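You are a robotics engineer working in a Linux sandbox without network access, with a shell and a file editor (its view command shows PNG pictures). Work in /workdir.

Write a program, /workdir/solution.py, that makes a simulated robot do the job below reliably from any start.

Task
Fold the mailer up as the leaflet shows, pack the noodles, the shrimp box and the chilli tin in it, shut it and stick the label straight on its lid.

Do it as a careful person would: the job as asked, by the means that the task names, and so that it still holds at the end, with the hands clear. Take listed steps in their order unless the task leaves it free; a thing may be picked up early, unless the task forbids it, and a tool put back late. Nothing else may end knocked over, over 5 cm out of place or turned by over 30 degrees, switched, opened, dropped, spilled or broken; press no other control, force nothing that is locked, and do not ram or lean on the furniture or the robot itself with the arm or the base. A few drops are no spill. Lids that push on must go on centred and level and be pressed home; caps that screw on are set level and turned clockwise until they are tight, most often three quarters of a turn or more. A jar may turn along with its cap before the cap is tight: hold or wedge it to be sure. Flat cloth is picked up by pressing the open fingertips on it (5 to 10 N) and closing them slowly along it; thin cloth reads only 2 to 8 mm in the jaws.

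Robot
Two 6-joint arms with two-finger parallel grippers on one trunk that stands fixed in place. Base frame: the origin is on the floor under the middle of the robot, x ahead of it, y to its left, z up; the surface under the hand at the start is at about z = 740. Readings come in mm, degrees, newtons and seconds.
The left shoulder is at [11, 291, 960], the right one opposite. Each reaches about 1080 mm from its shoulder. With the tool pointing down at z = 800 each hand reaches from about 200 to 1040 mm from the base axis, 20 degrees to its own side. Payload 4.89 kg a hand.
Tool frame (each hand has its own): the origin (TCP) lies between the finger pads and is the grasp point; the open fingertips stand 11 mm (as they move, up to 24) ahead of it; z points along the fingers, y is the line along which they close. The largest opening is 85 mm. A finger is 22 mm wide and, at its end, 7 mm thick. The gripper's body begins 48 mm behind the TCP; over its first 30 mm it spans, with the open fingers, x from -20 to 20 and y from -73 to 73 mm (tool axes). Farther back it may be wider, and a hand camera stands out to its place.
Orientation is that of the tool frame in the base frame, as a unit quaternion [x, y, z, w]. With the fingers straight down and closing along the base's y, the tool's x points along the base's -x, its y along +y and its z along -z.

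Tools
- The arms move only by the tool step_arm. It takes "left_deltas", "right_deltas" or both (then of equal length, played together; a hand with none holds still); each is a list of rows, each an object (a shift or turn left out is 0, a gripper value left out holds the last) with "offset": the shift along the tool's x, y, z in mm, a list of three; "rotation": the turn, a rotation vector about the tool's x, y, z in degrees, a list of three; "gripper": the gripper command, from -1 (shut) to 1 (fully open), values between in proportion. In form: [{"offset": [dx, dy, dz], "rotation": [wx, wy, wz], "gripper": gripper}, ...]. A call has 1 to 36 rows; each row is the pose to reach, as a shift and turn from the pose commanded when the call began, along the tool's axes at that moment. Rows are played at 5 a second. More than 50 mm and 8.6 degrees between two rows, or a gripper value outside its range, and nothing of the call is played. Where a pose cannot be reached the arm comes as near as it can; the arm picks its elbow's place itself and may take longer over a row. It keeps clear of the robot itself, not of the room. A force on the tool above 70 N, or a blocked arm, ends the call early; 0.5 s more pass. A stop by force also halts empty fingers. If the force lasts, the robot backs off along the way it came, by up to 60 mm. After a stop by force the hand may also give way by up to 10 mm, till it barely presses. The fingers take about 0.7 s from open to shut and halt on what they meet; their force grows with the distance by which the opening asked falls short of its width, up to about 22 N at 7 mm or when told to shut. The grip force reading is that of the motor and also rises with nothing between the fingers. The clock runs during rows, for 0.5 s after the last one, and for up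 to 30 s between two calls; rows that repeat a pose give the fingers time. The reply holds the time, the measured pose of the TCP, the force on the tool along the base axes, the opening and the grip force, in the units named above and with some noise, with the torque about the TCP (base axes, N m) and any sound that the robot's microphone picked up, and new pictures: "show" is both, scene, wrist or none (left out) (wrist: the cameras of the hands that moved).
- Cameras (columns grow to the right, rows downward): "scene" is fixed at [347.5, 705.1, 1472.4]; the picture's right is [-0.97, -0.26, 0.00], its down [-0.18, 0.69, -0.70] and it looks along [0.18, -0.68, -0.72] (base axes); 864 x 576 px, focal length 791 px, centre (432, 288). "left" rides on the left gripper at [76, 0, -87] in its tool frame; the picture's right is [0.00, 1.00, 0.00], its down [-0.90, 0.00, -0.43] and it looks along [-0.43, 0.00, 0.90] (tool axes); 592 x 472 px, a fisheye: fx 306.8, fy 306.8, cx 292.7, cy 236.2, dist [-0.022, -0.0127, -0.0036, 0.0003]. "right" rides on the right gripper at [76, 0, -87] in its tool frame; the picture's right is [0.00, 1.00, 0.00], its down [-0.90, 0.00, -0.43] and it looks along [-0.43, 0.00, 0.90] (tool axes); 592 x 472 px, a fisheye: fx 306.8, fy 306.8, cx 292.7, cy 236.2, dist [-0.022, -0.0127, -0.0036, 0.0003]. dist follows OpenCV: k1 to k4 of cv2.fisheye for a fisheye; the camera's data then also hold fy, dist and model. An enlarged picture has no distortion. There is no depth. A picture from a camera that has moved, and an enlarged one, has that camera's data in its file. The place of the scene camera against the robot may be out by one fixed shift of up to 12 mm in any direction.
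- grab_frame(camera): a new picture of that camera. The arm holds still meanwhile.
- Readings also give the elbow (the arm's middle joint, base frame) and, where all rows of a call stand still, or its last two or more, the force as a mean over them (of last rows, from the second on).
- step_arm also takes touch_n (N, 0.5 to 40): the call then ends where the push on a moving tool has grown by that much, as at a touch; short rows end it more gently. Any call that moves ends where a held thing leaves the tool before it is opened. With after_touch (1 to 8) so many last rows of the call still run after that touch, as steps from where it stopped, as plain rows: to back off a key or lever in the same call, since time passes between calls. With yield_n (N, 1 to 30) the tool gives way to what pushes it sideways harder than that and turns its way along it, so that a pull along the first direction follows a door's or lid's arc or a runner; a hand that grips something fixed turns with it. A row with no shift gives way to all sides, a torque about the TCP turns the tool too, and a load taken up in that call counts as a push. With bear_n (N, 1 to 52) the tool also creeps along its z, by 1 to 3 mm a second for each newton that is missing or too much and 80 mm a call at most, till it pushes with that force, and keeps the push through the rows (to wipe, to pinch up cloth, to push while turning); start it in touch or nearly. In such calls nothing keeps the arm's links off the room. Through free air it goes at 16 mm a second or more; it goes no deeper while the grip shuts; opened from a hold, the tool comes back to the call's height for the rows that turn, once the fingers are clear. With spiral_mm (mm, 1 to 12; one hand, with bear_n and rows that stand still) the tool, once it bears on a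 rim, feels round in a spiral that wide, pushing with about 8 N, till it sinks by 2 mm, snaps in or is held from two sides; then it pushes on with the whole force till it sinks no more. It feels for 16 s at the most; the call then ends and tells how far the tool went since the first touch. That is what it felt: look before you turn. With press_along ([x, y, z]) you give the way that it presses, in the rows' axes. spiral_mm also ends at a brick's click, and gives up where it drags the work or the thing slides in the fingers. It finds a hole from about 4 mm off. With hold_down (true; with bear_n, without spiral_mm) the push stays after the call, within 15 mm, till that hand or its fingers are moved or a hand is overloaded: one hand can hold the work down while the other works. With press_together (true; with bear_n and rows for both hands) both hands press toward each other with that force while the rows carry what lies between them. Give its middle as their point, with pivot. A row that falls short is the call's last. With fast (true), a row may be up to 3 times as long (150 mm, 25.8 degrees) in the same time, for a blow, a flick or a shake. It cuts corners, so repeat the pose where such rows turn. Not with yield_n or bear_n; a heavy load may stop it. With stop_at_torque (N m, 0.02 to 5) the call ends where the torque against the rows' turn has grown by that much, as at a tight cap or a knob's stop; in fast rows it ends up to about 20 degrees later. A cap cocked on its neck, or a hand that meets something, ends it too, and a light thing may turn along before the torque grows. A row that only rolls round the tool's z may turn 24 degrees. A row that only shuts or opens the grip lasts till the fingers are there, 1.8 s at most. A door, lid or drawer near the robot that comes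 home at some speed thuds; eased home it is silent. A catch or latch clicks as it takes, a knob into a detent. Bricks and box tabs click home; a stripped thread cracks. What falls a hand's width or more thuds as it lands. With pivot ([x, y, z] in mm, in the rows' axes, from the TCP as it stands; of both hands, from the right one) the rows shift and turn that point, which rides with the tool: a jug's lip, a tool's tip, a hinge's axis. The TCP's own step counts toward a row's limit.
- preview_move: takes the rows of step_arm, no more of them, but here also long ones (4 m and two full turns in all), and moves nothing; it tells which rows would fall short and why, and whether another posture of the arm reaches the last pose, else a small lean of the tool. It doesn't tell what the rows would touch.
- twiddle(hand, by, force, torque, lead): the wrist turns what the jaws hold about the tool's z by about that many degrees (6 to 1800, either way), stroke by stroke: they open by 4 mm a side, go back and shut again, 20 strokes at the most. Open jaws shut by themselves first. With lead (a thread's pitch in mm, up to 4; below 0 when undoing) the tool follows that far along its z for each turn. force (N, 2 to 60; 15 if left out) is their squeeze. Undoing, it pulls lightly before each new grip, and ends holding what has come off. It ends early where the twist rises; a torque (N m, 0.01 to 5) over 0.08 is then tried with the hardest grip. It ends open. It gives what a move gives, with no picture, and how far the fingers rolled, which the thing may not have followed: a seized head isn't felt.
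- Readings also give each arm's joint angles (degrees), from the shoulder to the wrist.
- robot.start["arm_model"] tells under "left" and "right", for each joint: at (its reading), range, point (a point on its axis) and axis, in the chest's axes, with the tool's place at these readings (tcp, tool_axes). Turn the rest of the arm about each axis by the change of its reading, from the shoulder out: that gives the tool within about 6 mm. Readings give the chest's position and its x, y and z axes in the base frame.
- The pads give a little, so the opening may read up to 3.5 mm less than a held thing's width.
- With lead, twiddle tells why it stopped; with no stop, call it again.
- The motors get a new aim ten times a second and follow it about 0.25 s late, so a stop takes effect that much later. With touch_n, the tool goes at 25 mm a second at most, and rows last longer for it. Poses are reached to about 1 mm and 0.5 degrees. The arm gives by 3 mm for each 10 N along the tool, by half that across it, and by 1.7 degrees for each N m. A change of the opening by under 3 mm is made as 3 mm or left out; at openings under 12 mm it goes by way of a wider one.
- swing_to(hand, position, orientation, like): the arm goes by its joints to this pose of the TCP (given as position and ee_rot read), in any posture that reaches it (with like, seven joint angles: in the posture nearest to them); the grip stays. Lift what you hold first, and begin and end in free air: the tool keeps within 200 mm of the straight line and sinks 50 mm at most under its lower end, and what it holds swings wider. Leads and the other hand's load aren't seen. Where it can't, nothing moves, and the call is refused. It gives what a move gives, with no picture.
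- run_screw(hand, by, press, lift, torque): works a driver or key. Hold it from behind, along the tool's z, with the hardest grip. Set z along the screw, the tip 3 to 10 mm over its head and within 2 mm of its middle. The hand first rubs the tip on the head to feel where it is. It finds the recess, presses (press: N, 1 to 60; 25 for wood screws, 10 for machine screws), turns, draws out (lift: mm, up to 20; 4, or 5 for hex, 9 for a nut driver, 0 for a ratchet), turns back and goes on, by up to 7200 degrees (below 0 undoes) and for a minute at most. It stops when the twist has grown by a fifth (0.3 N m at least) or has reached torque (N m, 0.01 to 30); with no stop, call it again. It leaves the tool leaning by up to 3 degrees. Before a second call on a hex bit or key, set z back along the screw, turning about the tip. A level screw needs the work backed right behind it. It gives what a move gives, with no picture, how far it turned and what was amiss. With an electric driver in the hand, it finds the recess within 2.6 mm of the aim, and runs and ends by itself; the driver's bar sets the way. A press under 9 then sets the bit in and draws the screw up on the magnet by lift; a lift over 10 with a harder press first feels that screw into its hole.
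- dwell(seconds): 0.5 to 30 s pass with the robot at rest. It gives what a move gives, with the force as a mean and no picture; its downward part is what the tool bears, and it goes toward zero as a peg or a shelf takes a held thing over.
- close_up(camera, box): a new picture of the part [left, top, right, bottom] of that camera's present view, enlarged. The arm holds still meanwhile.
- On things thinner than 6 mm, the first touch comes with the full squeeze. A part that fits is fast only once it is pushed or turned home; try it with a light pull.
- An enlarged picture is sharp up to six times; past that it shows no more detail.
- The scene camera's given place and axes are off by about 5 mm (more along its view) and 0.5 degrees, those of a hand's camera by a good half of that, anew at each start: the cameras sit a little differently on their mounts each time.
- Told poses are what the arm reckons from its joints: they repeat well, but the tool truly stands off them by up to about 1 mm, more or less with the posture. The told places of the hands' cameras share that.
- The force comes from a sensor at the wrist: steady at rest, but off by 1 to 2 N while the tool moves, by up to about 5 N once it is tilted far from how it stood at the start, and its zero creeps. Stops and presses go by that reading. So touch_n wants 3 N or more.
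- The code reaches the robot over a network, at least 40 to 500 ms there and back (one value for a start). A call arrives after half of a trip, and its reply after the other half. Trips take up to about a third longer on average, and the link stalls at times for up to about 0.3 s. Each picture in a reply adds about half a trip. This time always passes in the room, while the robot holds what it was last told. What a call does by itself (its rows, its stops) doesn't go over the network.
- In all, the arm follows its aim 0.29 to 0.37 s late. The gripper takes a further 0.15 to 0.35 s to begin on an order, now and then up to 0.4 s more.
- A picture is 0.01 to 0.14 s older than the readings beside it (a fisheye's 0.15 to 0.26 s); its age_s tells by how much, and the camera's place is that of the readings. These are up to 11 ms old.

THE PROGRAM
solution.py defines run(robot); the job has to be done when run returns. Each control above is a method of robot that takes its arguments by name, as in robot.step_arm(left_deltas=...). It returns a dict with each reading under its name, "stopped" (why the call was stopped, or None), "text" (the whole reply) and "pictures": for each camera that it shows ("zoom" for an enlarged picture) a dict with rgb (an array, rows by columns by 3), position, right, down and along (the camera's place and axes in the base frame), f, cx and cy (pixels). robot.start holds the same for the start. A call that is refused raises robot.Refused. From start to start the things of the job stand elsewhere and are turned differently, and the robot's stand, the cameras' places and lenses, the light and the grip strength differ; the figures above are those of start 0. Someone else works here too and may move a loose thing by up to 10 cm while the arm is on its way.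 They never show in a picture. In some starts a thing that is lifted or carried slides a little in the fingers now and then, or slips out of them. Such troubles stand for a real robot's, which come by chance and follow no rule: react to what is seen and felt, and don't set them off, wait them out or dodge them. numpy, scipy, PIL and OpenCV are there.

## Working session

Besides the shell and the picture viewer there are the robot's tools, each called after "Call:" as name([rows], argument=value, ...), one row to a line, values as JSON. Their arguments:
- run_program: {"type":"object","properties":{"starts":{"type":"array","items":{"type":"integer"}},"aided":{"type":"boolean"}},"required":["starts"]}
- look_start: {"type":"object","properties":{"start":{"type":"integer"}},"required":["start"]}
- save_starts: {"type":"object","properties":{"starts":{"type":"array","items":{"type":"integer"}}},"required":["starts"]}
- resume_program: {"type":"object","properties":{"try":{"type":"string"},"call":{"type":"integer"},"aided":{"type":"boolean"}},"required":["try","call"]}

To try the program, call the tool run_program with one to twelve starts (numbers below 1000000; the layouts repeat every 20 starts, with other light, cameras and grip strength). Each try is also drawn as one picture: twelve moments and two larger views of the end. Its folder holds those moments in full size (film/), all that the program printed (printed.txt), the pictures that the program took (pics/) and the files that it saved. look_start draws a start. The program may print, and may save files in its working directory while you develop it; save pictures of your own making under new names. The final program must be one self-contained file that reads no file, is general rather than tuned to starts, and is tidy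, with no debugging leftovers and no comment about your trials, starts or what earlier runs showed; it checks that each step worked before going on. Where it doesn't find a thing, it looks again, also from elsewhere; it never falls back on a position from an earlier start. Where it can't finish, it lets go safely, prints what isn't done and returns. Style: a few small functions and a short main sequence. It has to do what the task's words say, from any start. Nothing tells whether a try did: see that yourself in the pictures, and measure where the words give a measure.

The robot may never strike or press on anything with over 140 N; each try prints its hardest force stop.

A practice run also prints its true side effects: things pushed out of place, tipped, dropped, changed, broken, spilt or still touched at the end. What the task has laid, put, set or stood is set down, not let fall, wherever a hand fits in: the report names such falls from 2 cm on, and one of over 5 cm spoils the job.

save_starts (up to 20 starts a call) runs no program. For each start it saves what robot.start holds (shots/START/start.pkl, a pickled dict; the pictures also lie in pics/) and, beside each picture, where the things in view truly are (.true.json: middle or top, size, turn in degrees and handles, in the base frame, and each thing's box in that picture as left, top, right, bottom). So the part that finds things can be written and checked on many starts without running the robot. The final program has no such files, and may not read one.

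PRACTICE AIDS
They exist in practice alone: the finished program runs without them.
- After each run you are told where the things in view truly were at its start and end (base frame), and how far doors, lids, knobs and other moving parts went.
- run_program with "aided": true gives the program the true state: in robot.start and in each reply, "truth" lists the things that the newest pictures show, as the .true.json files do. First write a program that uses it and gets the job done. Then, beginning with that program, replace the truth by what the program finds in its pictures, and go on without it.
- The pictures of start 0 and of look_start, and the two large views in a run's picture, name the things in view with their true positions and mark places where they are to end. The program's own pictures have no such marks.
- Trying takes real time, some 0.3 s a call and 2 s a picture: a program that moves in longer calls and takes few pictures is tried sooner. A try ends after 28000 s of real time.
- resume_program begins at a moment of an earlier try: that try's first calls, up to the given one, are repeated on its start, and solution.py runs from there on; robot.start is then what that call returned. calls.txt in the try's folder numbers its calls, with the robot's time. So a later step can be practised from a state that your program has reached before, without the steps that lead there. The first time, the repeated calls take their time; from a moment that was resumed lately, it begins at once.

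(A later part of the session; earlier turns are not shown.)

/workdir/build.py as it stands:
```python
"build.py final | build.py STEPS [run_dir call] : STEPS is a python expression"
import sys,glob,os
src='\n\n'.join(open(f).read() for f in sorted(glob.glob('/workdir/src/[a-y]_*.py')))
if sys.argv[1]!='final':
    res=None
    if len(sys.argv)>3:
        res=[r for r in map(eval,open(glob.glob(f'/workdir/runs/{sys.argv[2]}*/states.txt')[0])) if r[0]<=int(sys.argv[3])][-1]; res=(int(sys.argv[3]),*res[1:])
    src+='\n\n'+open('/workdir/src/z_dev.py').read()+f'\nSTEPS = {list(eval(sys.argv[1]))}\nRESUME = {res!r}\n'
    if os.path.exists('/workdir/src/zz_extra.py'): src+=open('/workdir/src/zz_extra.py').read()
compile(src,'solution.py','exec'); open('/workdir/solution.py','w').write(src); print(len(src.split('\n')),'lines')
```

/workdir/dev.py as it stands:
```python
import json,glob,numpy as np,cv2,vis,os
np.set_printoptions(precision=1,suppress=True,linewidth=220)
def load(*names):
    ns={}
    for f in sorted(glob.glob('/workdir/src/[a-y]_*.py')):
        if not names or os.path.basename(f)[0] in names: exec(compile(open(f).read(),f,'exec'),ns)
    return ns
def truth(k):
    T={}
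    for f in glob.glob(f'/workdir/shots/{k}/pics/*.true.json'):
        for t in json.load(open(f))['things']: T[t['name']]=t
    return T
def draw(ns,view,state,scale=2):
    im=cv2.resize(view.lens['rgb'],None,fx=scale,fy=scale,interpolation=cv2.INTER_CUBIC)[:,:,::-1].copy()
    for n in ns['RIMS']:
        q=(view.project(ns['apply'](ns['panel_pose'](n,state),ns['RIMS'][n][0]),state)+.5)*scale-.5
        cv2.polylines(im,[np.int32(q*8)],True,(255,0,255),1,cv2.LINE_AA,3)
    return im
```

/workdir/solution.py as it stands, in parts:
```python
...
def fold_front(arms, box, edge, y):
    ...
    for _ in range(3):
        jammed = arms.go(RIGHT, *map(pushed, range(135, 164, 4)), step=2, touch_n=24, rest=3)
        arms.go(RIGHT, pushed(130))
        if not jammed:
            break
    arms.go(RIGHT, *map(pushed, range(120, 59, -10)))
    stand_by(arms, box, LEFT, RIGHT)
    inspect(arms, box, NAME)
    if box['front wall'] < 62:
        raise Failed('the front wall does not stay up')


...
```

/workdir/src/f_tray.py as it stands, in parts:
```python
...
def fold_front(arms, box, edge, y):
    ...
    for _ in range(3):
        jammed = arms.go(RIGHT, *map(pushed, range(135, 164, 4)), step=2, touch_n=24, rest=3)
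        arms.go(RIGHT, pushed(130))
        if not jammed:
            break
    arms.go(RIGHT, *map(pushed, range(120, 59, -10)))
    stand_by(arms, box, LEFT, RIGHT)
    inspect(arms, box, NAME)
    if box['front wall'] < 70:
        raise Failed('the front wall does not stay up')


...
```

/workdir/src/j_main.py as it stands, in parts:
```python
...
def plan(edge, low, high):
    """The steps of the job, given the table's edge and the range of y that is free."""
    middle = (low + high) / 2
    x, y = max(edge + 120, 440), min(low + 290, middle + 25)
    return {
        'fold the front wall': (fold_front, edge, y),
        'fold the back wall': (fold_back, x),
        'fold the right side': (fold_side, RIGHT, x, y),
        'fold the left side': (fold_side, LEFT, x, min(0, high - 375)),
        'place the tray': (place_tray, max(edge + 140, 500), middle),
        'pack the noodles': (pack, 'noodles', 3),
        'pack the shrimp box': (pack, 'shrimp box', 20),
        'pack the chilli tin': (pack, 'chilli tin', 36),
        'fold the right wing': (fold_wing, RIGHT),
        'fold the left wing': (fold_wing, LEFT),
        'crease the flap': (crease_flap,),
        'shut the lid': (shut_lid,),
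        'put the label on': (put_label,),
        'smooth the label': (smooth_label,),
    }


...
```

Call:
run_program(starts=[41], aided=true)

```text
start 41: the program ran to its end; ended at 81 s after 322 calls; force stops 0; side effects: none; picture: runs/082_start41/film.png
truly, at the start (base frame, mm): mailer middle [505.0, 11.0, 741.0], turned -70.0 degrees; noodles middle [692.0, -310.0, 758.0], turned -64.0 degrees; mailer inside top [509.0, 13.0, 743.0], turned -70.0 degrees; shrimp box middle [610.0, -341.0, 758.0], turned -69.0 degrees; chilli tin middle [532.0, -382.0, 758.0], turned -66.0 degrees; label middle [640.0, 369.0, 815.0], turned -105.0 degrees; goods board middle [612.0, -346.0, 745.0], turned -66.0 degrees; mailer right inner wall middle [580.0, -189.0, 741.0], turned to 0.0 degrees (shut 90.0, open 0.0); mailer left back ear middle [553.0, 160.0, 741.0], turned to 0.0 degrees (shut 90.0, open 0.0); mailer left outer wall middle [458.0, 138.0, 741.0], turned to 0.0 degrees (shut 90.0, open 0.0); mailer left wall top middle [444.0, 175.0, 741.0], turned to 0.0 degrees (shut 90.0, open 0.0); mailer right wall top middle [566.0, -152.0, 741.0], turned to 0.0 degrees (shut 90.0, open 0.0); mailer left lid wing middle [648.0, 187.0, 741.0], turned to 0.0 degrees (shut 90.0, open 0.0); mailer left inner wall middle [430.0, 212.0, 741.0], turned to 0.0 degrees (shut 90.0, open 0.0); mailer back wall middle [597.0, 46.0, 741.0], turned to -0.0 degrees (shut 90.0, open 0.0); mailer lid middle [687.0, 79.0, 741.0], turned to -0.0 degrees (shut 90.0, open 0.0)
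truly, at the end (base frame, mm): mailer middle [505.0, 11.0, 741.0], turned -70.0 degrees; noodles middle [692.0, -310.0, 758.0], turned -64.0 degrees; mailer inside top [509.0, 13.0, 743.0], turned -70.0 degrees; shrimp box middle [610.0, -341.0, 758.0], turned -69.0 degrees; chilli tin middle [532.0, -382.0, 758.0], turned -66.0 degrees; label middle [640.0, 369.0, 815.0], turned -105.0 degrees; mailer right front ear middle [457.0, -137.0, 741.0], turned to -0.0 degrees (shut 90.0, open 0.0); mailer right wall top middle [566.0, -152.0, 741.0], turned to 0.0 degrees (shut 90.0, open 0.0); mailer right outer wall middle [552.0, -115.0, 741.0], turned to 0.0 degrees (shut 90.0, open 0.0); mailer right inner wall middle [580.0, -189.0, 741.0], turned to 0.0 degrees (shut 90.0, open 0.0); mailer front wall middle [414.0, -23.0, 741.0], turned to 0.0 degrees (shut 90.0, open 0.0); mailer right back ear middle [639.0, -70.0, 741.0], turned to 0.0 degrees (shut 90.0, open 0.0); goods board middle [612.0, -346.0, 745.0], turned -66.0 degrees; mailer back wall middle [597.0, 46.0, 741.0], turned to -0.0 degrees (shut 90.0, open 0.0)
truly, parts that move: mailer right inner wall turns from 90 (shut) to 0 (open) degrees: 0 at the start, 0 to 0 on the way, 0 at the end; mailer left back ear turns from 90 (shut) to 0 (open) degrees: 0 at the start, 0 to 0 on the way, 0 at the end; mailer left outer wall turns from 90 (shut) to 0 (open) degrees: 0 at the start, 0 to 0 on the way, 0 at the end; mailer left wall top turns from 90 (shut) to 0 (open) degrees: 0 at the start, 0 to 0 on the way, 0 at the end; mailer right wall top turns from 90 (shut) to 0 (open) degrees: 0 at the start, 0 to 0 on the way, 0 at the end; mailer left lid wing turns from 90 (shut) to 0 (open) degrees: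 0 at the start, 0 to 0 on the way, 0 at the end; mailer left inner wall turns from 90 (shut) to 0 (open) degrees: 0 at the start, 0 to 0 on the way, 0 at the end; mailer back wall turns from 90 (shut) to 0 (open) degrees: -0 at the start, -0 to -0 on the way, -0 at the end
4 left {('lead_mailer:824', "the arm would meet the robot's"): (15.0, 0.0)}
5 left {('lead_mailer:824', "the arm would meet the robot's"): (5.0, 0.0)}
8 left {('lead_mailer:824', "the arm would meet the robot's"): (12.0, 0.0)}
15 left {('lead_mailer:824', "the arm would meet the robot's"): (7.0, 0.0)}
18 left {('lead_mailer:824', "the arm would meet the robot's"): (19.0, 1.0)}
```

```bash
cd /workdir && sed -i 's/max(edge + 120, 440)/max(edge + 120, 470)/' src/j_main.py && sed -i "s/if box\['front wall'\] < 70:/if box['front wall'] < 62:/" src/f_tray.py; python tmp/mkprev.py '[0,2,4,5,8,10,14,15,17,18]' '[1,2,3,4]'; sed -i "s/if box\['front wall'\] < 62:/if box['front wall'] < 70:/" src/f_tray.py
```

```text
(no output)
```

Call:
run_program(starts=[41], aided=true)

```text
start 41: the program ran to its end; ended at 48 s after 182 calls; force stops 0; side effects: none; picture: runs/083_start41/film.png
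truly, at the start (base frame, mm): mailer middle [505.0, 11.0, 741.0], turned -70.0 degrees; noodles middle [692.0, -310.0, 758.0], turned -64.0 degrees; mailer inside top [509.0, 13.0, 743.0], turned -70.0 degrees; shrimp box middle [610.0, -341.0, 758.0], turned -69.0 degrees; chilli tin middle [532.0, -382.0, 758.0], turned -66.0 degrees; label middle [640.0, 369.0, 815.0], turned -105.0 degrees; goods board middle [612.0, -346.0, 745.0], turned -66.0 degrees; mailer right inner wall middle [580.0, -189.0, 741.0], turned to 0.0 degrees (shut 90.0, open 0.0); mailer left back ear middle [553.0, 160.0, 741.0], turned to 0.0 degrees (shut 90.0, open 0.0); mailer left outer wall middle [458.0, 138.0, 741.0], turned to 0.0 degrees (shut 90.0, open 0.0); mailer left wall top middle [444.0, 175.0, 741.0], turned to 0.0 degrees (shut 90.0, open 0.0); mailer right wall top middle [566.0, -152.0, 741.0], turned to 0.0 degrees (shut 90.0, open 0.0); mailer left lid wing middle [648.0, 187.0, 741.0], turned to 0.0 degrees (shut 90.0, open 0.0); mailer left inner wall middle [430.0, 212.0, 741.0], turned to 0.0 degrees (shut 90.0, open 0.0); mailer back wall middle [597.0, 46.0, 741.0], turned to -0.0 degrees (shut 90.0, open 0.0); mailer lid middle [687.0, 79.0, 741.0], turned to -0.0 degrees (shut 90.0, open 0.0)
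truly, at the end (base frame, mm): mailer middle [505.0, 11.0, 741.0], turned -70.0 degrees; noodles middle [692.0, -310.0, 758.0], turned -64.0 degrees; mailer inside top [509.0, 13.0, 743.0], turned -70.0 degrees; shrimp box middle [610.0, -341.0, 758.0], turned -69.0 degrees; chilli tin middle [532.0, -382.0, 758.0], turned -66.0 degrees; label middle [640.0, 369.0, 815.0], turned -105.0 degrees; mailer right front ear middle [457.0, -137.0, 741.0], turned to -0.0 degrees (shut 90.0, open 0.0); mailer right wall top middle [566.0, -152.0, 741.0], turned to 0.0 degrees (shut 90.0, open 0.0); mailer right outer wall middle [552.0, -115.0, 741.0], turned to 0.0 degrees (shut 90.0, open 0.0); mailer right inner wall middle [580.0, -189.0, 741.0], turned to 0.0 degrees (shut 90.0, open 0.0); mailer front wall middle [414.0, -23.0, 741.0], turned to 0.0 degrees (shut 90.0, open 0.0); mailer right back ear middle [639.0, -70.0, 741.0], turned to 0.0 degrees (shut 90.0, open 0.0); goods board middle [612.0, -346.0, 745.0], turned -66.0 degrees; mailer back wall middle [597.0, 46.0, 741.0], turned to -0.0 degrees (shut 90.0, open 0.0)
truly, parts that move: mailer right inner wall turns from 90 (shut) to 0 (open) degrees: 0 at the start, 0 to 0 on the way, 0 at the end; mailer left back ear turns from 90 (shut) to 0 (open) degrees: 0 at the start, 0 to 0 on the way, 0 at the end; mailer left outer wall turns from 90 (shut) to 0 (open) degrees: 0 at the start, 0 to 0 on the way, 0 at the end; mailer left wall top turns from 90 (shut) to 0 (open) degrees: 0 at the start, 0 to 0 on the way, 0 at the end; mailer right wall top turns from 90 (shut) to 0 (open) degrees: 0 at the start, 0 to 0 on the way, 0 at the end; mailer left lid wing turns from 90 (shut) to 0 (open) degrees: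 0 at the start, 0 to 0 on the way, 0 at the end; mailer left inner wall turns from 90 (shut) to 0 (open) degrees: 0 at the start, 0 to 0 on the way, 0 at the end; mailer back wall turns from 90 (shut) to 0 (open) degrees: -0 at the start, -0 to -0 on the way, -0 at the end
```

```bash
cd /workdir; python build.py 'range(14)'
```

```text
1350 lines
```

Call:
run_program(starts=[50,54,61,35,36,39])

```text
start 50: the program ran to its end; ended at 656 s after 313 calls; force stops 0; side effects: none; picture: runs/084_start50/film.png
truly, at the start (base frame, mm): mailer middle [409.0, 30.0, 741.0], turned -105.0 degrees; noodles middle [581.0, -333.0, 758.0], turned -75.0 degrees; mailer inside top [413.0, 29.0, 743.0], turned -105.0 degrees; shrimp box middle [494.0, -348.0, 758.0], turned -80.0 degrees; chilli tin middle [410.0, -373.0, 758.0], turned -77.0 degrees; label middle [517.0, 367.0, 815.0], turned -121.0 degrees; mailer left lid wing middle [626.0, 91.0, 741.0], turned to 0.0 degrees (shut 90.0, open 0.0); mailer left back ear middle [534.0, 124.0, 741.0], turned to 0.0 degrees (shut 90.0, open 0.0); goods board middle [495.0, -353.0, 745.0], turned -77.0 degrees; mailer lid middle [597.0, -20.0, 741.0], turned to -0.0 degrees (shut 90.0, open 0.0); label feeder middle [549.0, 347.0, 777.0], turned -121.0 degrees; mailer tuck flap middle [686.0, -44.0, 741.0], turned to -0.0 degrees (shut 90.0, open 0.0); mailer back wall middle [504.0, 5.0, 741.0], turned to -0.0 degrees (shut 90.0, open 0.0); mailer left wall top middle [454.0, 199.0, 741.0], turned to 0.0 degrees (shut 90.0, open 0.0); mailer left outer wall middle [444.0, 161.0, 741.0], turned to 0.0 degrees (shut 90.0, open 0.0); mailer left inner wall middle [464.0, 237.0, 741.0],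 turned to 0.0 degrees (shut 90.0, open 0.0)
truly, at the end (base frame, mm): label middle [509.0, -14.0, 814.0], turned -88.0 degrees; mailer right wall top middle [501.0, -88.0, 814.0], turned to 93.1 degrees (shut 90.0, open 0.0); mailer left wall top middle [502.0, 102.0, 814.0], turned to 93.2 degrees (shut 90.0, open 0.0); mailer right lid wing middle [502.0, -78.0, 785.0], turned to 94.1 degrees (shut 90.0, open 0.0); mailer right outer wall middle [501.0, -92.0, 778.0], turned to 89.6 degrees (shut 90.0, open 0.0); mailer left lid wing middle [503.0, 92.0, 785.0], turned to 93.5 degrees (shut 90.0, open 0.0); mailer right inner wall middle [501.0, -84.0, 778.0], turned to 86.3 degrees (shut 90.0, open 0.0); mailer lid middle [502.0, 7.0, 812.0], turned to 91.5 degrees (shut 90.0, open 0.0); mailer left outer wall middle [502.0, 105.0, 778.0], turned to 89.6 degrees (shut 90.0, open 0.0); mailer back wall middle [562.0, 7.0, 778.0], turned to 90.7 degrees (shut 90.0, open 0.0); mailer front wall middle [439.0, 7.0, 778.0], turned to 89.4 degrees (shut 90.0, open 0.0); label feeder middle [550.0, 347.0, 777.0], turned -122.0 degrees; goods board middle [495.0, -353.0, 745.0], turned -77.0 degrees
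truly, parts that move: mailer left lid wing turns from 90 (shut) to 0 (open) degrees: 0 at the start, -1.5 to 172 on the way, 93.5 at the end; mailer left back ear turns from 90 (shut) to 0 (open) degrees: 0 at the start, -46.3 to 172 on the way, 89.6 at the end; mailer lid turns from 90 (shut) to 0 (open) degrees: -0 at the start, -12 to 91.5 on the way, 91.5 at the end; mailer tuck flap turns from 90 (shut) to 0 (open) degrees: -0 at the start, -0 to 114.7 on the way, 88.1 at the end; mailer back wall turns from 90 (shut) to 0 (open) degrees: -0 at the start, -0 to 153.3 on the way, 90.7 at the end; mailer left wall top turns from 90 (shut) to 0 (open) degrees: 0 at the start, 0 to 98.4 on the way, 93.2 at the end; mailer left outer wall turns from 90 (shut) to 0 (open) degrees: 0 at the start, 0 to 90.4 on the way, 89.6 at the end; mailer left inner wall turns from 90 (shut) to 0 (open) degrees: 0 at the start, 0 to 109 on the way, 86.2 at the end
313 smooth_label() end call 313 t 655.7

start 54: the program ran to its end; ended at 630 s after 309 calls; force stops 0; side effects: none; picture: runs/084_start54/film.png
truly, at the start (base frame, mm): mailer middle [453.0, 35.0, 741.0], turned -79.0 degrees; noodles middle [645.0, -292.0, 758.0], turned -87.0 degrees; mailer inside top [457.0, 36.0, 743.0], turned -79.0 degrees; shrimp box middle [557.0, -290.0, 758.0], turned -92.0 degrees; chilli tin middle [469.0, -297.0, 758.0], turned -89.0 degrees; label middle [548.0, 468.0, 815.0], turned -103.0 degrees; goods board middle [557.0, -295.0, 745.0], turned -89.0 degrees; mailer left lid wing middle [623.0, 184.0, 741.0], turned to 0.0 degrees (shut 90.0, open 0.0); mailer right inner wall middle [494.0, -175.0, 741.0], turned to 0.0 degrees (shut 90.0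, open 0.0); mailer right wall top middle [486.0, -137.0, 741.0], turned to 0.0 degrees (shut 90.0, open 0.0); mailer left back ear middle [525.0, 174.0, 741.0], turned to 0.0 degrees (shut 90.0, open 0.0); mailer tuck flap middle [735.0, 89.0, 741.0], turned to -0.0 degrees (shut 90.0, open 0.0); mailer lid middle [644.0, 72.0, 741.0], turned to -0.0 degrees (shut 90.0, open 0.0); mailer right back ear middle [571.0, -67.0, 741.0], turned to 0.0 degrees (shut 90.0, open 0.0); mailer right outer wall middle [479.0, -97.0, 741.0], turned to 0.0 degrees (shut 90.0, open 0.0); label feeder middle [584.0, 460.0, 777.0], turned -103.0 degrees
truly, at the end (base frame, mm): label middle [502.0, 72.0, 814.0], turned -89.0 degrees; mailer left wall top middle [500.0, 188.0, 814.0], turned to 93.2 degrees (shut 90.0, open 0.0); mailer right wall top middle [501.0, -3.0, 814.0], turned to 93.0 degrees (shut 90.0, open 0.0); mailer left lid wing middle [502.0, 178.0, 785.0], turned to 94.0 degrees (shut 90.0, open 0.0); mailer right lid wing middle [503.0, 7.0, 785.0], turned to 93.8 degrees (shut 90.0, open 0.0); mailer left outer wall middle [500.0, 191.0, 778.0], turned to 89.6 degrees (shut 90.0, open 0.0); mailer right outer wall middle [501.0, -6.0, 778.0], turned to 89.6 degrees (shut 90.0, open 0.0); mailer left inner wall middle [500.0, 184.0, 778.0], turned to 86.3 degrees (shut 90.0, open 0.0); mailer right inner wall middle [501.0, 1.0, 778.0], turned to 86.4 degrees (shut 90.0, open 0.0); mailer lid middle [501.0, 93.0, 812.0], turned to 91.5 degrees (shut 90.0, open 0.0); mailer back wall middle [562.0, 93.0, 778.0], turned to 90.7 degrees (shut 90.0, open 0.0); mailer front wall middle [439.0, 92.0, 778.0], turned to 89.4 degrees (shut 90.0, open 0.0); label feeder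 middle [581.0, 460.0, 777.0], turned -102.0 degrees; goods board middle [557.0, -295.0, 745.0], turned -89.0 degrees
truly, parts that move: mailer left lid wing turns from 90 (shut) to 0 (open) degrees: 0 at the start, -1.2 to 172 on the way, 94 at the end; mailer right inner wall turns from 90 (shut) to 0 (open) degrees: 0 at the start, -0.2 to 110.9 on the way, 86.4 at the end; mailer right wall top turns from 90 (shut) to 0 (open) degrees: 0 at the start, -0.3 to 98.6 on the way, 93 at the end; mailer left back ear turns from 90 (shut) to 0 (open) degrees: 0 at the start, -49.3 to 172 on the way, 89.6 at the end; mailer tuck flap turns from 90 (shut) to 0 (open) degrees: -0 at the start, -0.2 to 110 on the way, 88.1 at the end; mailer lid turns from 90 (shut) to 0 (open) degrees: -0 at the start, -11.1 to 91.5 on the way, 91.5 at the end; mailer right back ear turns from 90 (shut) to 0 (open) degrees: 0 at the start, -49.3 to 163.6 on the way, 89.6 at the end; mailer right outer wall turns from 90 (shut) to 0 (open) degrees: 0 at the start, 0 to 90.3 on the way, 89.6 at the end
309 smooth_label() end call 309 t 629.8

start 61: the program ran to its end; ended at 727 s after 312 calls; force stops 0; side effects: none; picture: runs/084_start61/film.png
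truly, at the start (base frame, mm): mailer middle [505.0, 12.0, 741.0], turned -70.0 degrees; noodles middle [692.0, -309.0, 758.0], turned -64.0 degrees; mailer inside top [509.0, 13.0, 743.0], turned -70.0 degrees; shrimp box middle [610.0, -341.0, 758.0], turned -69.0 degrees; chilli tin middle [532.0, -381.0, 758.0], turned -66.0 degrees; label middle [640.0, 369.0, 815.0], turned -105.0 degrees; goods board middle [612.0, -345.0, 745.0], turned -66.0 degrees; mailer left lid wing middle [647.0, 187.0, 741.0], turned to 0.0 degrees (shut 90.0, open 0.0); label feeder middle [676.0, 359.0, 777.0], turned -105.0 degrees; mailer left back ear middle [553.0, 160.0, 741.0], turned to 0.0 degrees (shut 90.0, open 0.0); mailer right inner wall middle [580.0, -189.0, 741.0], turned to 0.0 degrees (shut 90.0, open 0.0); mailer lid middle [687.0, 80.0, 741.0], turned to -0.0 degrees (shut 90.0, open 0.0); mailer right wall top middle [566.0, -152.0, 741.0], turned to 0.0 degrees (shut 90.0, open 0.0); mailer back wall middle [597.0, 46.0, 741.0], turned to -0.0 degrees (shut 90.0, open 0.0); mailer tuck flap middle [774.0, 112.0, 741.0], turned to -0.0 degrees (shut 90.0, open 0.0); mailer left outer wall middle [458.0, 138.0, 741.0], turned to 0.0 degrees (shut 90.0, open 0.0)
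truly, at the end (base frame, mm): label middle [526.0, 10.0, 814.0], turned -88.0 degrees; mailer right wall top middle [523.0, -63.0, 814.0], turned to 93.0 degrees (shut 90.0, open 0.0); mailer left wall top middle [520.0, 127.0, 814.0], turned to 93.2 degrees (shut 90.0, open 0.0); mailer right lid wing middle [525.0, -53.0, 785.0], turned to 94.1 degrees (shut 90.0, open 0.0); mailer left lid wing middle [522.0, 117.0, 785.0], turned to 94.6 degrees (shut 90.0, open 0.0); mailer right outer wall middle [523.0, -66.0, 778.0], turned to 89.6 degrees (shut 90.0, open 0.0); mailer left outer wall middle [520.0, 131.0, 778.0], turned to 89.6 degrees (shut 90.0, open 0.0); mailer right inner wall middle [523.0, -59.0, 778.0], turned to 86.4 degrees (shut 90.0, open 0.0); mailer left inner wall middle [520.0, 124.0, 778.0], turned to 86.3 degrees (shut 90.0, open 0.0); mailer lid middle [522.0, 32.0, 812.0], turned to 91.5 degrees (shut 90.0, open 0.0); mailer back wall middle [583.0, 33.0, 778.0], turned to 90.7 degrees (shut 90.0, open 0.0); mailer front wall middle [460.0, 31.0, 778.0], turned to 89.4 degrees (shut 90.0, open 0.0); label feeder middle [673.0, 359.0, 777.0], turned -104.0 degrees; goods board middle [612.0, -345.0, 745.0], turned -66.0 degrees
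truly, parts that move: mailer left lid wing turns from 90 (shut) to 0 (open) degrees: 0 at the start, -0.8 to 172 on the way, 94.6 at the end; mailer left back ear turns from 90 (shut) to 0 (open) degrees: 0 at the start, -49.8 to 172 on the way, 89.6 at the end; mailer right inner wall turns from 90 (shut) to 0 (open) degrees: 0 at the start, -0.5 to 110.6 on the way, 86.4 at the end; mailer lid turns from 90 (shut) to 0 (open) degrees: -0 at the start, -12 to 91.5 on the way, 91.5 at the end; mailer right wall top turns from 90 (shut) to 0 (open) degrees: 0 at the start, -0.4 to 99 on the way, 93 at the end; mailer back wall turns from 90 (shut) to 0 (open) degrees: -0 at the start, -0 to 154.2 on the way, 90.7 at the end; mailer tuck flap turns from 90 (shut) to 0 (open) degrees: -0 at the start, -0 to 112.4 on the way, 88.1 at the end; mailer left outer wall turns from 90 (shut) to 0 (open) degrees: 0 at the start, 0 to 90.4 on the way, 89.6 at the end
312 smooth_label() end call 312 t 724.5

start 35: the program ran to its end; ended at 652 s after 321 calls; force stops 0; side effects: none; picture: runs/084_start35/film.png
truly, at the start (base frame, mm): mailer middle [442.0, 99.0, 741.0], turned -79.0 degrees; noodles middle [648.0, -266.0, 758.0], turned -86.0 degrees; mailer inside top [446.0, 100.0, 743.0], turned -79.0 degrees; shrimp box middle [560.0, -265.0, 758.0], turned -91.0 degrees; chilli tin middle [473.0, -273.0, 758.0], turned -88.0 degrees; label middle [586.0, 450.0, 815.0], turned -78.0 degrees; mailer left back ear middle [512.0, 238.0, 741.0], turned to 0.0 degrees (shut 90.0, open 0.0); goods board middle [561.0, -270.0, 745.0], turned -88.0 degrees; mailer left lid wing middle [610.0, 250.0, 741.0], turned to 0.0 degrees (shut 90.0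, open 0.0); mailer back wall middle [538.0, 119.0, 741.0], turned to -0.0 degrees (shut 90.0, open 0.0); mailer lid middle [632.0, 138.0, 741.0], turned to -0.0 degrees (shut 90.0, open 0.0); mailer left outer wall middle [415.0, 231.0, 741.0], turned to 0.0 degrees (shut 90.0, open 0.0); mailer left wall top middle [407.0, 271.0, 741.0], turned to 0.0 degrees (shut 90.0, open 0.0); mailer right inner wall middle [484.0, -111.0, 741.0], turned to 0.0 degrees (shut 90.0, open 0.0); mailer tuck flap middle [723.0, 156.0, 741.0], turned to -0.0 degrees (shut 90.0, open 0.0); mailer left inner wall middle [400.0, 309.0, 741.0], turned to 0.0 degrees (shut 90.0, open 0.0)
truly, at the end (base frame, mm): label middle [501.0, 85.0, 814.0], turned -89.0 degrees; mailer right wall top middle [501.0, 11.0, 814.0], turned to 93.1 degrees (shut 90.0, open 0.0); mailer left wall top middle [499.0, 201.0, 814.0], turned to 93.2 degrees (shut 90.0, open 0.0); mailer right lid wing middle [502.0, 20.0, 785.0], turned to 93.1 degrees (shut 90.0, open 0.0); mailer left lid wing middle [501.0, 191.0, 785.0], turned to 93.6 degrees (shut 90.0, open 0.0); mailer right outer wall middle [501.0, 7.0, 778.0], turned to 89.6 degrees (shut 90.0, open 0.0); mailer left outer wall middle [499.0, 204.0, 778.0], turned to 89.6 degrees (shut 90.0, open 0.0); mailer right inner wall middle [501.0, 15.0, 778.0], turned to 86.4 degrees (shut 90.0, open 0.0); mailer left inner wall middle [499.0, 197.0, 778.0], turned to 86.2 degrees (shut 90.0, open 0.0); mailer lid middle [500.0, 106.0, 812.0], turned to 91.5 degrees (shut 90.0, open 0.0); mailer front wall middle [438.0, 105.0, 778.0], turned to 89.4 degrees (shut 90.0, open 0.0); mailer back wall middle [561.0, 106.0, 778.0], turned to 90.7 degrees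 (shut 90.0, open 0.0); mailer tuck flap middle [441.0, 105.0, 777.0], turned to 88.1 degrees (shut 90.0, open 0.0); label feeder middle [615.0, 456.0, 777.0], turned -77.0 degrees; goods board middle [561.0, -270.0, 745.0], turned -88.0 degrees
truly, parts that move: mailer left back ear turns from 90 (shut) to 0 (open) degrees: 0 at the start, -50 to 171.5 on the way, 89.6 at the end; mailer left lid wing turns from 90 (shut) to 0 (open) degrees: 0 at the start, 0 to 172 on the way, 93.6 at the end; mailer back wall turns from 90 (shut) to 0 (open) degrees: -0 at the start, -0 to 154.3 on the way, 90.7 at the end; mailer lid turns from 90 (shut) to 0 (open) degrees: -0 at the start, -11.2 to 91.5 on the way, 91.5 at the end; mailer left outer wall turns from 90 (shut) to 0 (open) degrees: 0 at the start, 0 to 90.3 on the way, 89.6 at the end; mailer left wall top turns from 90 (shut) to 0 (open) degrees: 0 at the start, 0 to 98.3 on the way, 93.2 at the end; mailer right inner wall turns from 90 (shut) to 0 (open) degrees: 0 at the start, -0.2 to 109.4 on the way, 86.4 at the end; mailer tuck flap turns from 90 (shut) to 0 (open) degrees: -0 at the start, -0.3 to 113.2 on the way, 88.1 at the end
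321 smooth_label() end call 321 t 651.6

start 36: the program ran to its end; ended at 548 s after 254 calls; force stops 0; side effects: none; picture: runs/084_start36/film.png
truly, at the start (base frame, mm): mailer middle [559.0, 68.0, 741.0], turned -120.0 degrees; noodles middle [642.0, -281.0, 758.0], turned -88.0 degrees; mailer inside top [562.0, 66.0, 743.0], turned -120.0 degrees; shrimp box middle [554.0, -276.0, 758.0], turned -93.0 degrees; chilli tin middle [466.0, -280.0, 758.0], turned -90.0 degrees; label middle [574.0, 434.0, 815.0], turned -97.0 degrees; goods board middle [554.0, -281.0, 745.0], turned -90.0 degrees; mailer right lid wing middle [671.0, -128.0, 741.0], turned to 0.0 degrees (shut 90.0, open 0.0); mailer right back ear middle [582.0, -86.0, 741.0], turned to 0.0 degrees (shut 90.0, open 0.0); mailer right inner wall middle [452.0, -118.0, 741.0], turned to 0.0 degrees (shut 90.0, open 0.0); mailer left front ear middle [536.0, 223.0, 741.0], turned to -0.0 degrees (shut 90.0, open 0.0); mailer right wall top middle [472.0, -83.0, 741.0], turned to 0.0 degrees (shut 90.0, open 0.0); mailer right outer wall middle [492.0, -49.0, 741.0], turned to 0.0 degrees (shut 90.0, open 0.0); mailer front wall middle [474.0, 117.0, 741.0], turned to 0.0 degrees (shut 90.0, open 0.0); mailer left outer wall middle [626.0, 185.0, 741.0], turned to 0.0 degrees (shut 90.0, open 0.0); mailer left wall top middle [646.0, 220.0, 741.0], turned to 0.0 degrees (shut 90.0, open 0.0)
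truly, at the end (base frame, mm): mailer middle [525.0, 87.0, 741.0], turned -90.0 degrees; noodles middle [616.0, -264.0, 758.0], turned -89.0 degrees; mailer inside top [529.0, 87.0, 743.0], turned -90.0 degrees; shrimp box middle [555.0, -275.0, 758.0], turned -93.0 degrees; chilli tin middle [466.0, -280.0, 758.0], turned -90.0 degrees; label middle [574.0, 434.0, 815.0], turned -97.0 degrees; mailer tuck flap middle [588.0, 87.0, 967.0], turned to 0.3 degrees (shut 90.0, open 0.0); mailer left lid wing middle [588.0, 202.0, 875.0], turned to 0.1 degrees (shut 90.0, open 0.0); mailer lid middle [588.0, 87.0, 874.0], turned to 0.0 degrees (shut 90.0, open 0.0); mailer left wall top middle [525.0, 182.0, 814.0], turned to 93.4 degrees (shut 90.0, open 0.0); mailer left outer wall middle [525.0, 186.0, 778.0], turned to 89.6 degrees (shut 90.0, open 0.0); mailer left inner wall middle [525.0, 179.0, 778.0], turned to 86.1 degrees (shut 90.0, open 0.0); mailer right lid wing middle [587.0, -27.0, 875.0], turned to 0.4 degrees (shut 90.0, open 0.0); mailer front wall middle [464.0, 87.0, 778.0], turned to 90.4 degrees (shut 90.0, open 0.0); goods board middle [554.0, -281.0, 745.0], turned -90.0 degrees; mailer back wall middle [587.0, 87.0, 778.0], turned to 89.6 degrees (shut 90.0, open 0.0)
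truly, parts that move: mailer right lid wing turns from 90 (shut) to 0 (open) degrees: 0 at the start, 0 to 0.4 on the way, 0.4 at the end; mailer right back ear turns from 90 (shut) to 0 (open) degrees: 0 at the start, -52.2 to 165.3 on the way, 89.6 at the end; mailer right inner wall turns from 90 (shut) to 0 (open) degrees: 0 at the start, -0.5 to 109.2 on the way, 86.1 at the end; mailer left front ear turns from 90 (shut) to 0 (open) degrees: -0 at the start, -71 to 168.8 on the way, 89.6 at the end; mailer right wall top turns from 90 (shut) to 0 (open) degrees: 0 at the start, -0.5 to 99.2 on the way, 93.3 at the end; mailer right outer wall turns from 90 (shut) to 0 (open) degrees: 0 at the start, 0 to 90.3 on the way, 89.6 at the end; mailer front wall turns from 90 (shut) to 0 (open) degrees: 0 at the start, 0 to 159.2 on the way, 90.4 at the end; mailer left outer wall turns from 90 (shut) to 0 (open) degrees: 0 at the start, 0 to 90.3 on the way, 89.6 at the end
182 pack('noodles',) Trouble: a finger came down on something beside the noodles.
205 pack('noodles',) Trouble: a finger came down on something beside the noodles.
226 pack('noodles',) Trouble: a finger came down on something beside the noodles.
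247 pack('noodles',) Trouble: a finger came down on something beside the noodles.
254 pack('noodles',) GAVE UP a finger came down on something beside the noodles ['pack:994', 'pick:974']
254 pack('noodles',) end call 254 t 548.3

start 39: the program ran to its end; ended at 228 s after 107 calls; force stops 0; side effects: none; picture: runs/084_start39/film.png
truly, at the start (base frame, mm): mailer middle [529.0, 116.0, 741.0], turned -87.0 degrees; noodles middle [700.0, -257.0, 758.0], turned -72.0 degrees; mailer inside top [533.0, 117.0, 743.0], turned -87.0 degrees; shrimp box middle [614.0, -277.0, 758.0], turned -77.0 degrees; chilli tin middle [531.0, -306.0, 758.0], turned -74.0 degrees; label middle [615.0, 493.0, 815.0], turned -111.0 degrees; goods board middle [616.0, -282.0, 745.0], turned -74.0 degrees; mailer left back ear middle [620.0, 244.0, 741.0], turned to 0.0 degrees (shut 90.0, open 0.0); mailer left outer wall middle [522.0, 251.0, 741.0], turned to 0.0 degrees (shut 90.0, open 0.0); mailer left wall top middle [521.0, 291.0, 741.0], turned to 0.0 degrees (shut 90.0, open 0.0); mailer left lid wing middle [718.0, 240.0, 741.0], turned to 0.0 degrees (shut 90.0, open 0.0); mailer back wall middle [627.0, 121.0, 741.0], turned to -0.0 degrees (shut 90.0, open 0.0); mailer left inner wall middle [519.0, 330.0, 741.0], turned to 0.0 degrees (shut 90.0, open 0.0); mailer lid middle [723.0, 126.0, 741.0], turned to 0.0 degrees (shut 90.0, open 0.0); mailer left front ear middle [427.0, 234.0, 741.0], turned to -0.0 degrees (shut 90.0, open 0.0); label feeder middle [649.0, 480.0, 777.0], turned -111.0 degrees
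truly, at the end (base frame, mm): mailer middle [493.0, 116.0, 741.0], turned -90.0 degrees; noodles middle [700.0, -257.0, 758.0], turned -72.0 degrees; mailer inside top [497.0, 116.0, 743.0], turned -90.0 degrees; shrimp box middle [614.0, -277.0, 758.0], turned -77.0 degrees; chilli tin middle [531.0, -306.0, 758.0], turned -74.0 degrees; label middle [615.0, 493.0, 815.0], turned -111.0 degrees; mailer back wall middle [592.0, 116.0, 742.0], turned to 0.0 degrees (shut 90.0, open 0.0); mailer front wall middle [396.0, 115.0, 742.0], turned to 0.0 degrees (shut 90.0, open 0.0); mailer left back ear middle [590.0, 238.0, 742.0], turned to 0.0 degrees (shut 90.0, open 0.0); mailer right front ear middle [397.0, -7.0, 742.0], turned to 0.0 degrees (shut 90.0, open 0.0); mailer left outer wall middle [493.0, 251.0, 742.0], turned to 0.0 degrees (shut 90.0, open 0.0); mailer lid middle [688.0, 116.0, 742.0], turned to -0.0 degrees (shut 90.0, open 0.0); mailer left wall top middle [493.0, 290.0, 742.0], turned to 0.1 degrees (shut 90.0, open 0.0); mailer right back ear middle [591.0, -7.0, 742.0], turned to 0.0 degrees (shut 90.0, open 0.0); mailer left lid wing middle [688.0, 231.0, 742.0], turned to 0.0 degrees (shut 90.0, open 0.0); mailer left front ear middle [396.0, 238.0, 742.0], turned to 0.0 degrees (shut 90.0, open 0.0)
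truly, parts that move: mailer left back ear turns from 90 (shut) to 0 (open) degrees: 0 at the start, 0 to 0 on the way, 0 at the end; mailer left outer wall turns from 90 (shut) to 0 (open) degrees: 0 at the start, 0 to 0 on the way, 0 at the end; mailer left wall top turns from 90 (shut) to 0 (open) degrees: 0 at the start, 0 to 0.1 on the way, 0.1 at the end; mailer left lid wing turns from 90 (shut) to 0 (open) degrees: 0 at the start, 0 to 0 on the way, 0 at the end; mailer back wall turns from 90 (shut) to 0 (open) degrees: -0 at the start, -0 to -0 on the way, 0 at the end; mailer left inner wall turns from 90 (shut) to 0 (open) degrees: 0 at the start, 0 to 0 on the way, -0 at the end; mailer lid turns from 90 (shut) to 0 (open) degrees: 0 at the start, 0 to 0 on the way, -0 at the end; mailer left front ear turns from 90 (shut) to 0 (open) degrees: -0 at the start, -0 to -0 on the way, 0 at the end
29 fold_front(np.int64(380),) Trouble: a place is out of reach.
54 fold_front(np.int64(380),) Trouble: a place is out of reach.
79 fold_front(np.int64(380),) Trouble: a place is out of reach.
104 fold_front(np.int64(380),) Trouble: a place is out of reach.
107 fold_front(np.int64(380),) GAVE UP a place is out of reach ['fold_front:743', 'travel:577', 'move:562']
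107 fold_front(np.int64(380),) end call 107 t 227.8
```

```bash
cd /workdir; grep -A22 "== pack" runs/084_start36/log.txt | cut -c1-170 | head -24; grep -m3 -B2 "out of reach" runs/084_start39/log.txt | cut -c1-260; grep plan runs/084_start39/log.txt; sed -n 738,746p solution.py; grep -h "plan\|fold_front" runs/08[04]_start*/log.txt | cut -c1-42 | paste - - | head -12
```

```text
== pack ['noodles' '3'] call 171 t 389.1
  see 174 [523.2  86.2  -0.3] err  mf 0.000/1 0.3s
  see 178 [523.6  85.9   0. ] err  mf 0.001/1 0.2s
  spot 180 noodles [ 641.  -283.   750.     2.     0.9] None
Trouble: a finger came down on something beside the noodles.
    stop 184 stopped in row 2 (left hand): the held thing left the tool; the commanded pose is now the measured o
  see 192 [523.3  85.8   0. ] err  mf 0.000/1 0.5s
  see 195 [523.4  86.3  -0.1] err  mf 0.000/1 0.3s
  see 199 [524.   85.4   0. ] err  mf 0.000/1 0.2s
  spot 201 noodles [ 617. -265.  750.    2.    1.] None
  spot 203 noodles [ 617. -265.  750.    2.    1.] None
Trouble: a finger came down on something beside the noodles.
    stop 207 stopped in row 2 (left hand): the held thing left the tool; the commanded pose is now the measured o
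  see 215 [524.5  85.9  -0. ] err  mf 0.000/1 0.5s
  see 218 [525.   86.3  -0.2] err  mf 0.000/1 0.3s
  see 222 [525.2  85.9  -0.1] err  mf 0.001/1 0.3s
  spot 224 noodles [ 617. -265.  750.    2.    1.] None
Trouble: a finger came down on something beside the noodles.
    stop 228 stopped in row 2 (left hand): the held thing left the tool; the commanded pose is now the measured o
  see 236 [525.2  86.   -0. ] err  mf 0.000/1 0.5s
  see 239 [525.4  86.4  -0.2] err  mf 0.000/1 0.3s
  see 243 [526.3  86.4  -0.4] err  mf 0.001/1 0.2s
  spot 245 noodles [ 617. -265.  750.    2.    1.] None
  see 22 [491.6 115.7   0.2] err  mf 0.012/1 0.3s
  see 25 [489.2 117.3   0.4] err  mf 0.000/1 0.1s
     29 right hand out of reach, approached as far as the arm can: row 14 (row 14: the arm would meet the other arm; short by 4.0 mm and 2.0 degrees)
Trouble: a place is out of reach.
--
  see 47 [492.4 116.2   0.2] err  mf 0.011/1 0.3s
  see 50 [490.8 117.    0.3] err  mf 0.000/1 0.2s
     54 right hand out of reach, approached as far as the arm can: row 14 (row 14: the arm would meet the other arm; short by 5.0 mm and 2.0 degrees)
  plan [ 380.  -174.   406.9] mounts [[-1.5, 0.1, -3.7, 0.0, 0.2, -0.0], [1.4, 0.8, 0.5, 0.4, -0.1, 0.3]]
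    def pushed(angle):
        return frame_of(box) @ behind('front wall', {'front wall': angle}, (-118, -30), tilted(-18, 0, X),
                                      (-134.5, -30))

    start = 0 if flat else box['front wall'] - 15
    arms.travel({RIGHT: shift(pushed(start), (-8, 0, 30))}, grip=0)
    if arms.go(RIGHT, shift(pushed(start), (-8, 0, -3)), step=4, touch_n=8):
        raise Failed('the fingers do not get under the front wall')
    box.aims = {'front wall': 83, 'left front ear': -28, 'right front ear': -28}
  plan [ 280.  -252.   267.3] mounts [[1.3	== fold_front [280.   32.6] call 7 t 13.9
  plan [ 433.  -255.   343.8] mounts [[4.8	== fold_front [433  35] call 9 t 19.7
  plan [ 332.  -207.   395.9] mounts [[1.6	== fold_front [332  83] call 7 t 13.0
  plan [ 382. -228.  288.] mounts [[1.6, 2	== fold_front [382.  55.] call 7 t 14.3
  plan [ 378.  -294.   236.2] mounts [[3.2	== fold_front [378  -4] call 7 t 14.6
  plan [ 385.  -231.   329.4] mounts [[1.1	== fold_front [385  59] call 7 t 12.8
  plan [ 331.  -183.   392.8] mounts [[2.4	== fold_front [331 107] call 7 t 12.1
  plan [ 384.  -195.   364.5] mounts [[3.5	== fold_front [384  95] call 7 t 14.6
  plan [ 380.  -174.   406.9] mounts [[-1.	== fold_front [380 116] call 7 t 15.3
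GAVE UP a place is out of reach ['fold_fro	  plan [ 282.  -252.   266.4] mounts [[1.3
== fold_front [282.   32.2] call 7 t 13.6	  plan [ 332.  -210.   391.5] mounts [[2.5
== fold_front [332  80] call 7 t 12.7	  plan [ 383.  -228.   288.5] mounts [[-0.
```

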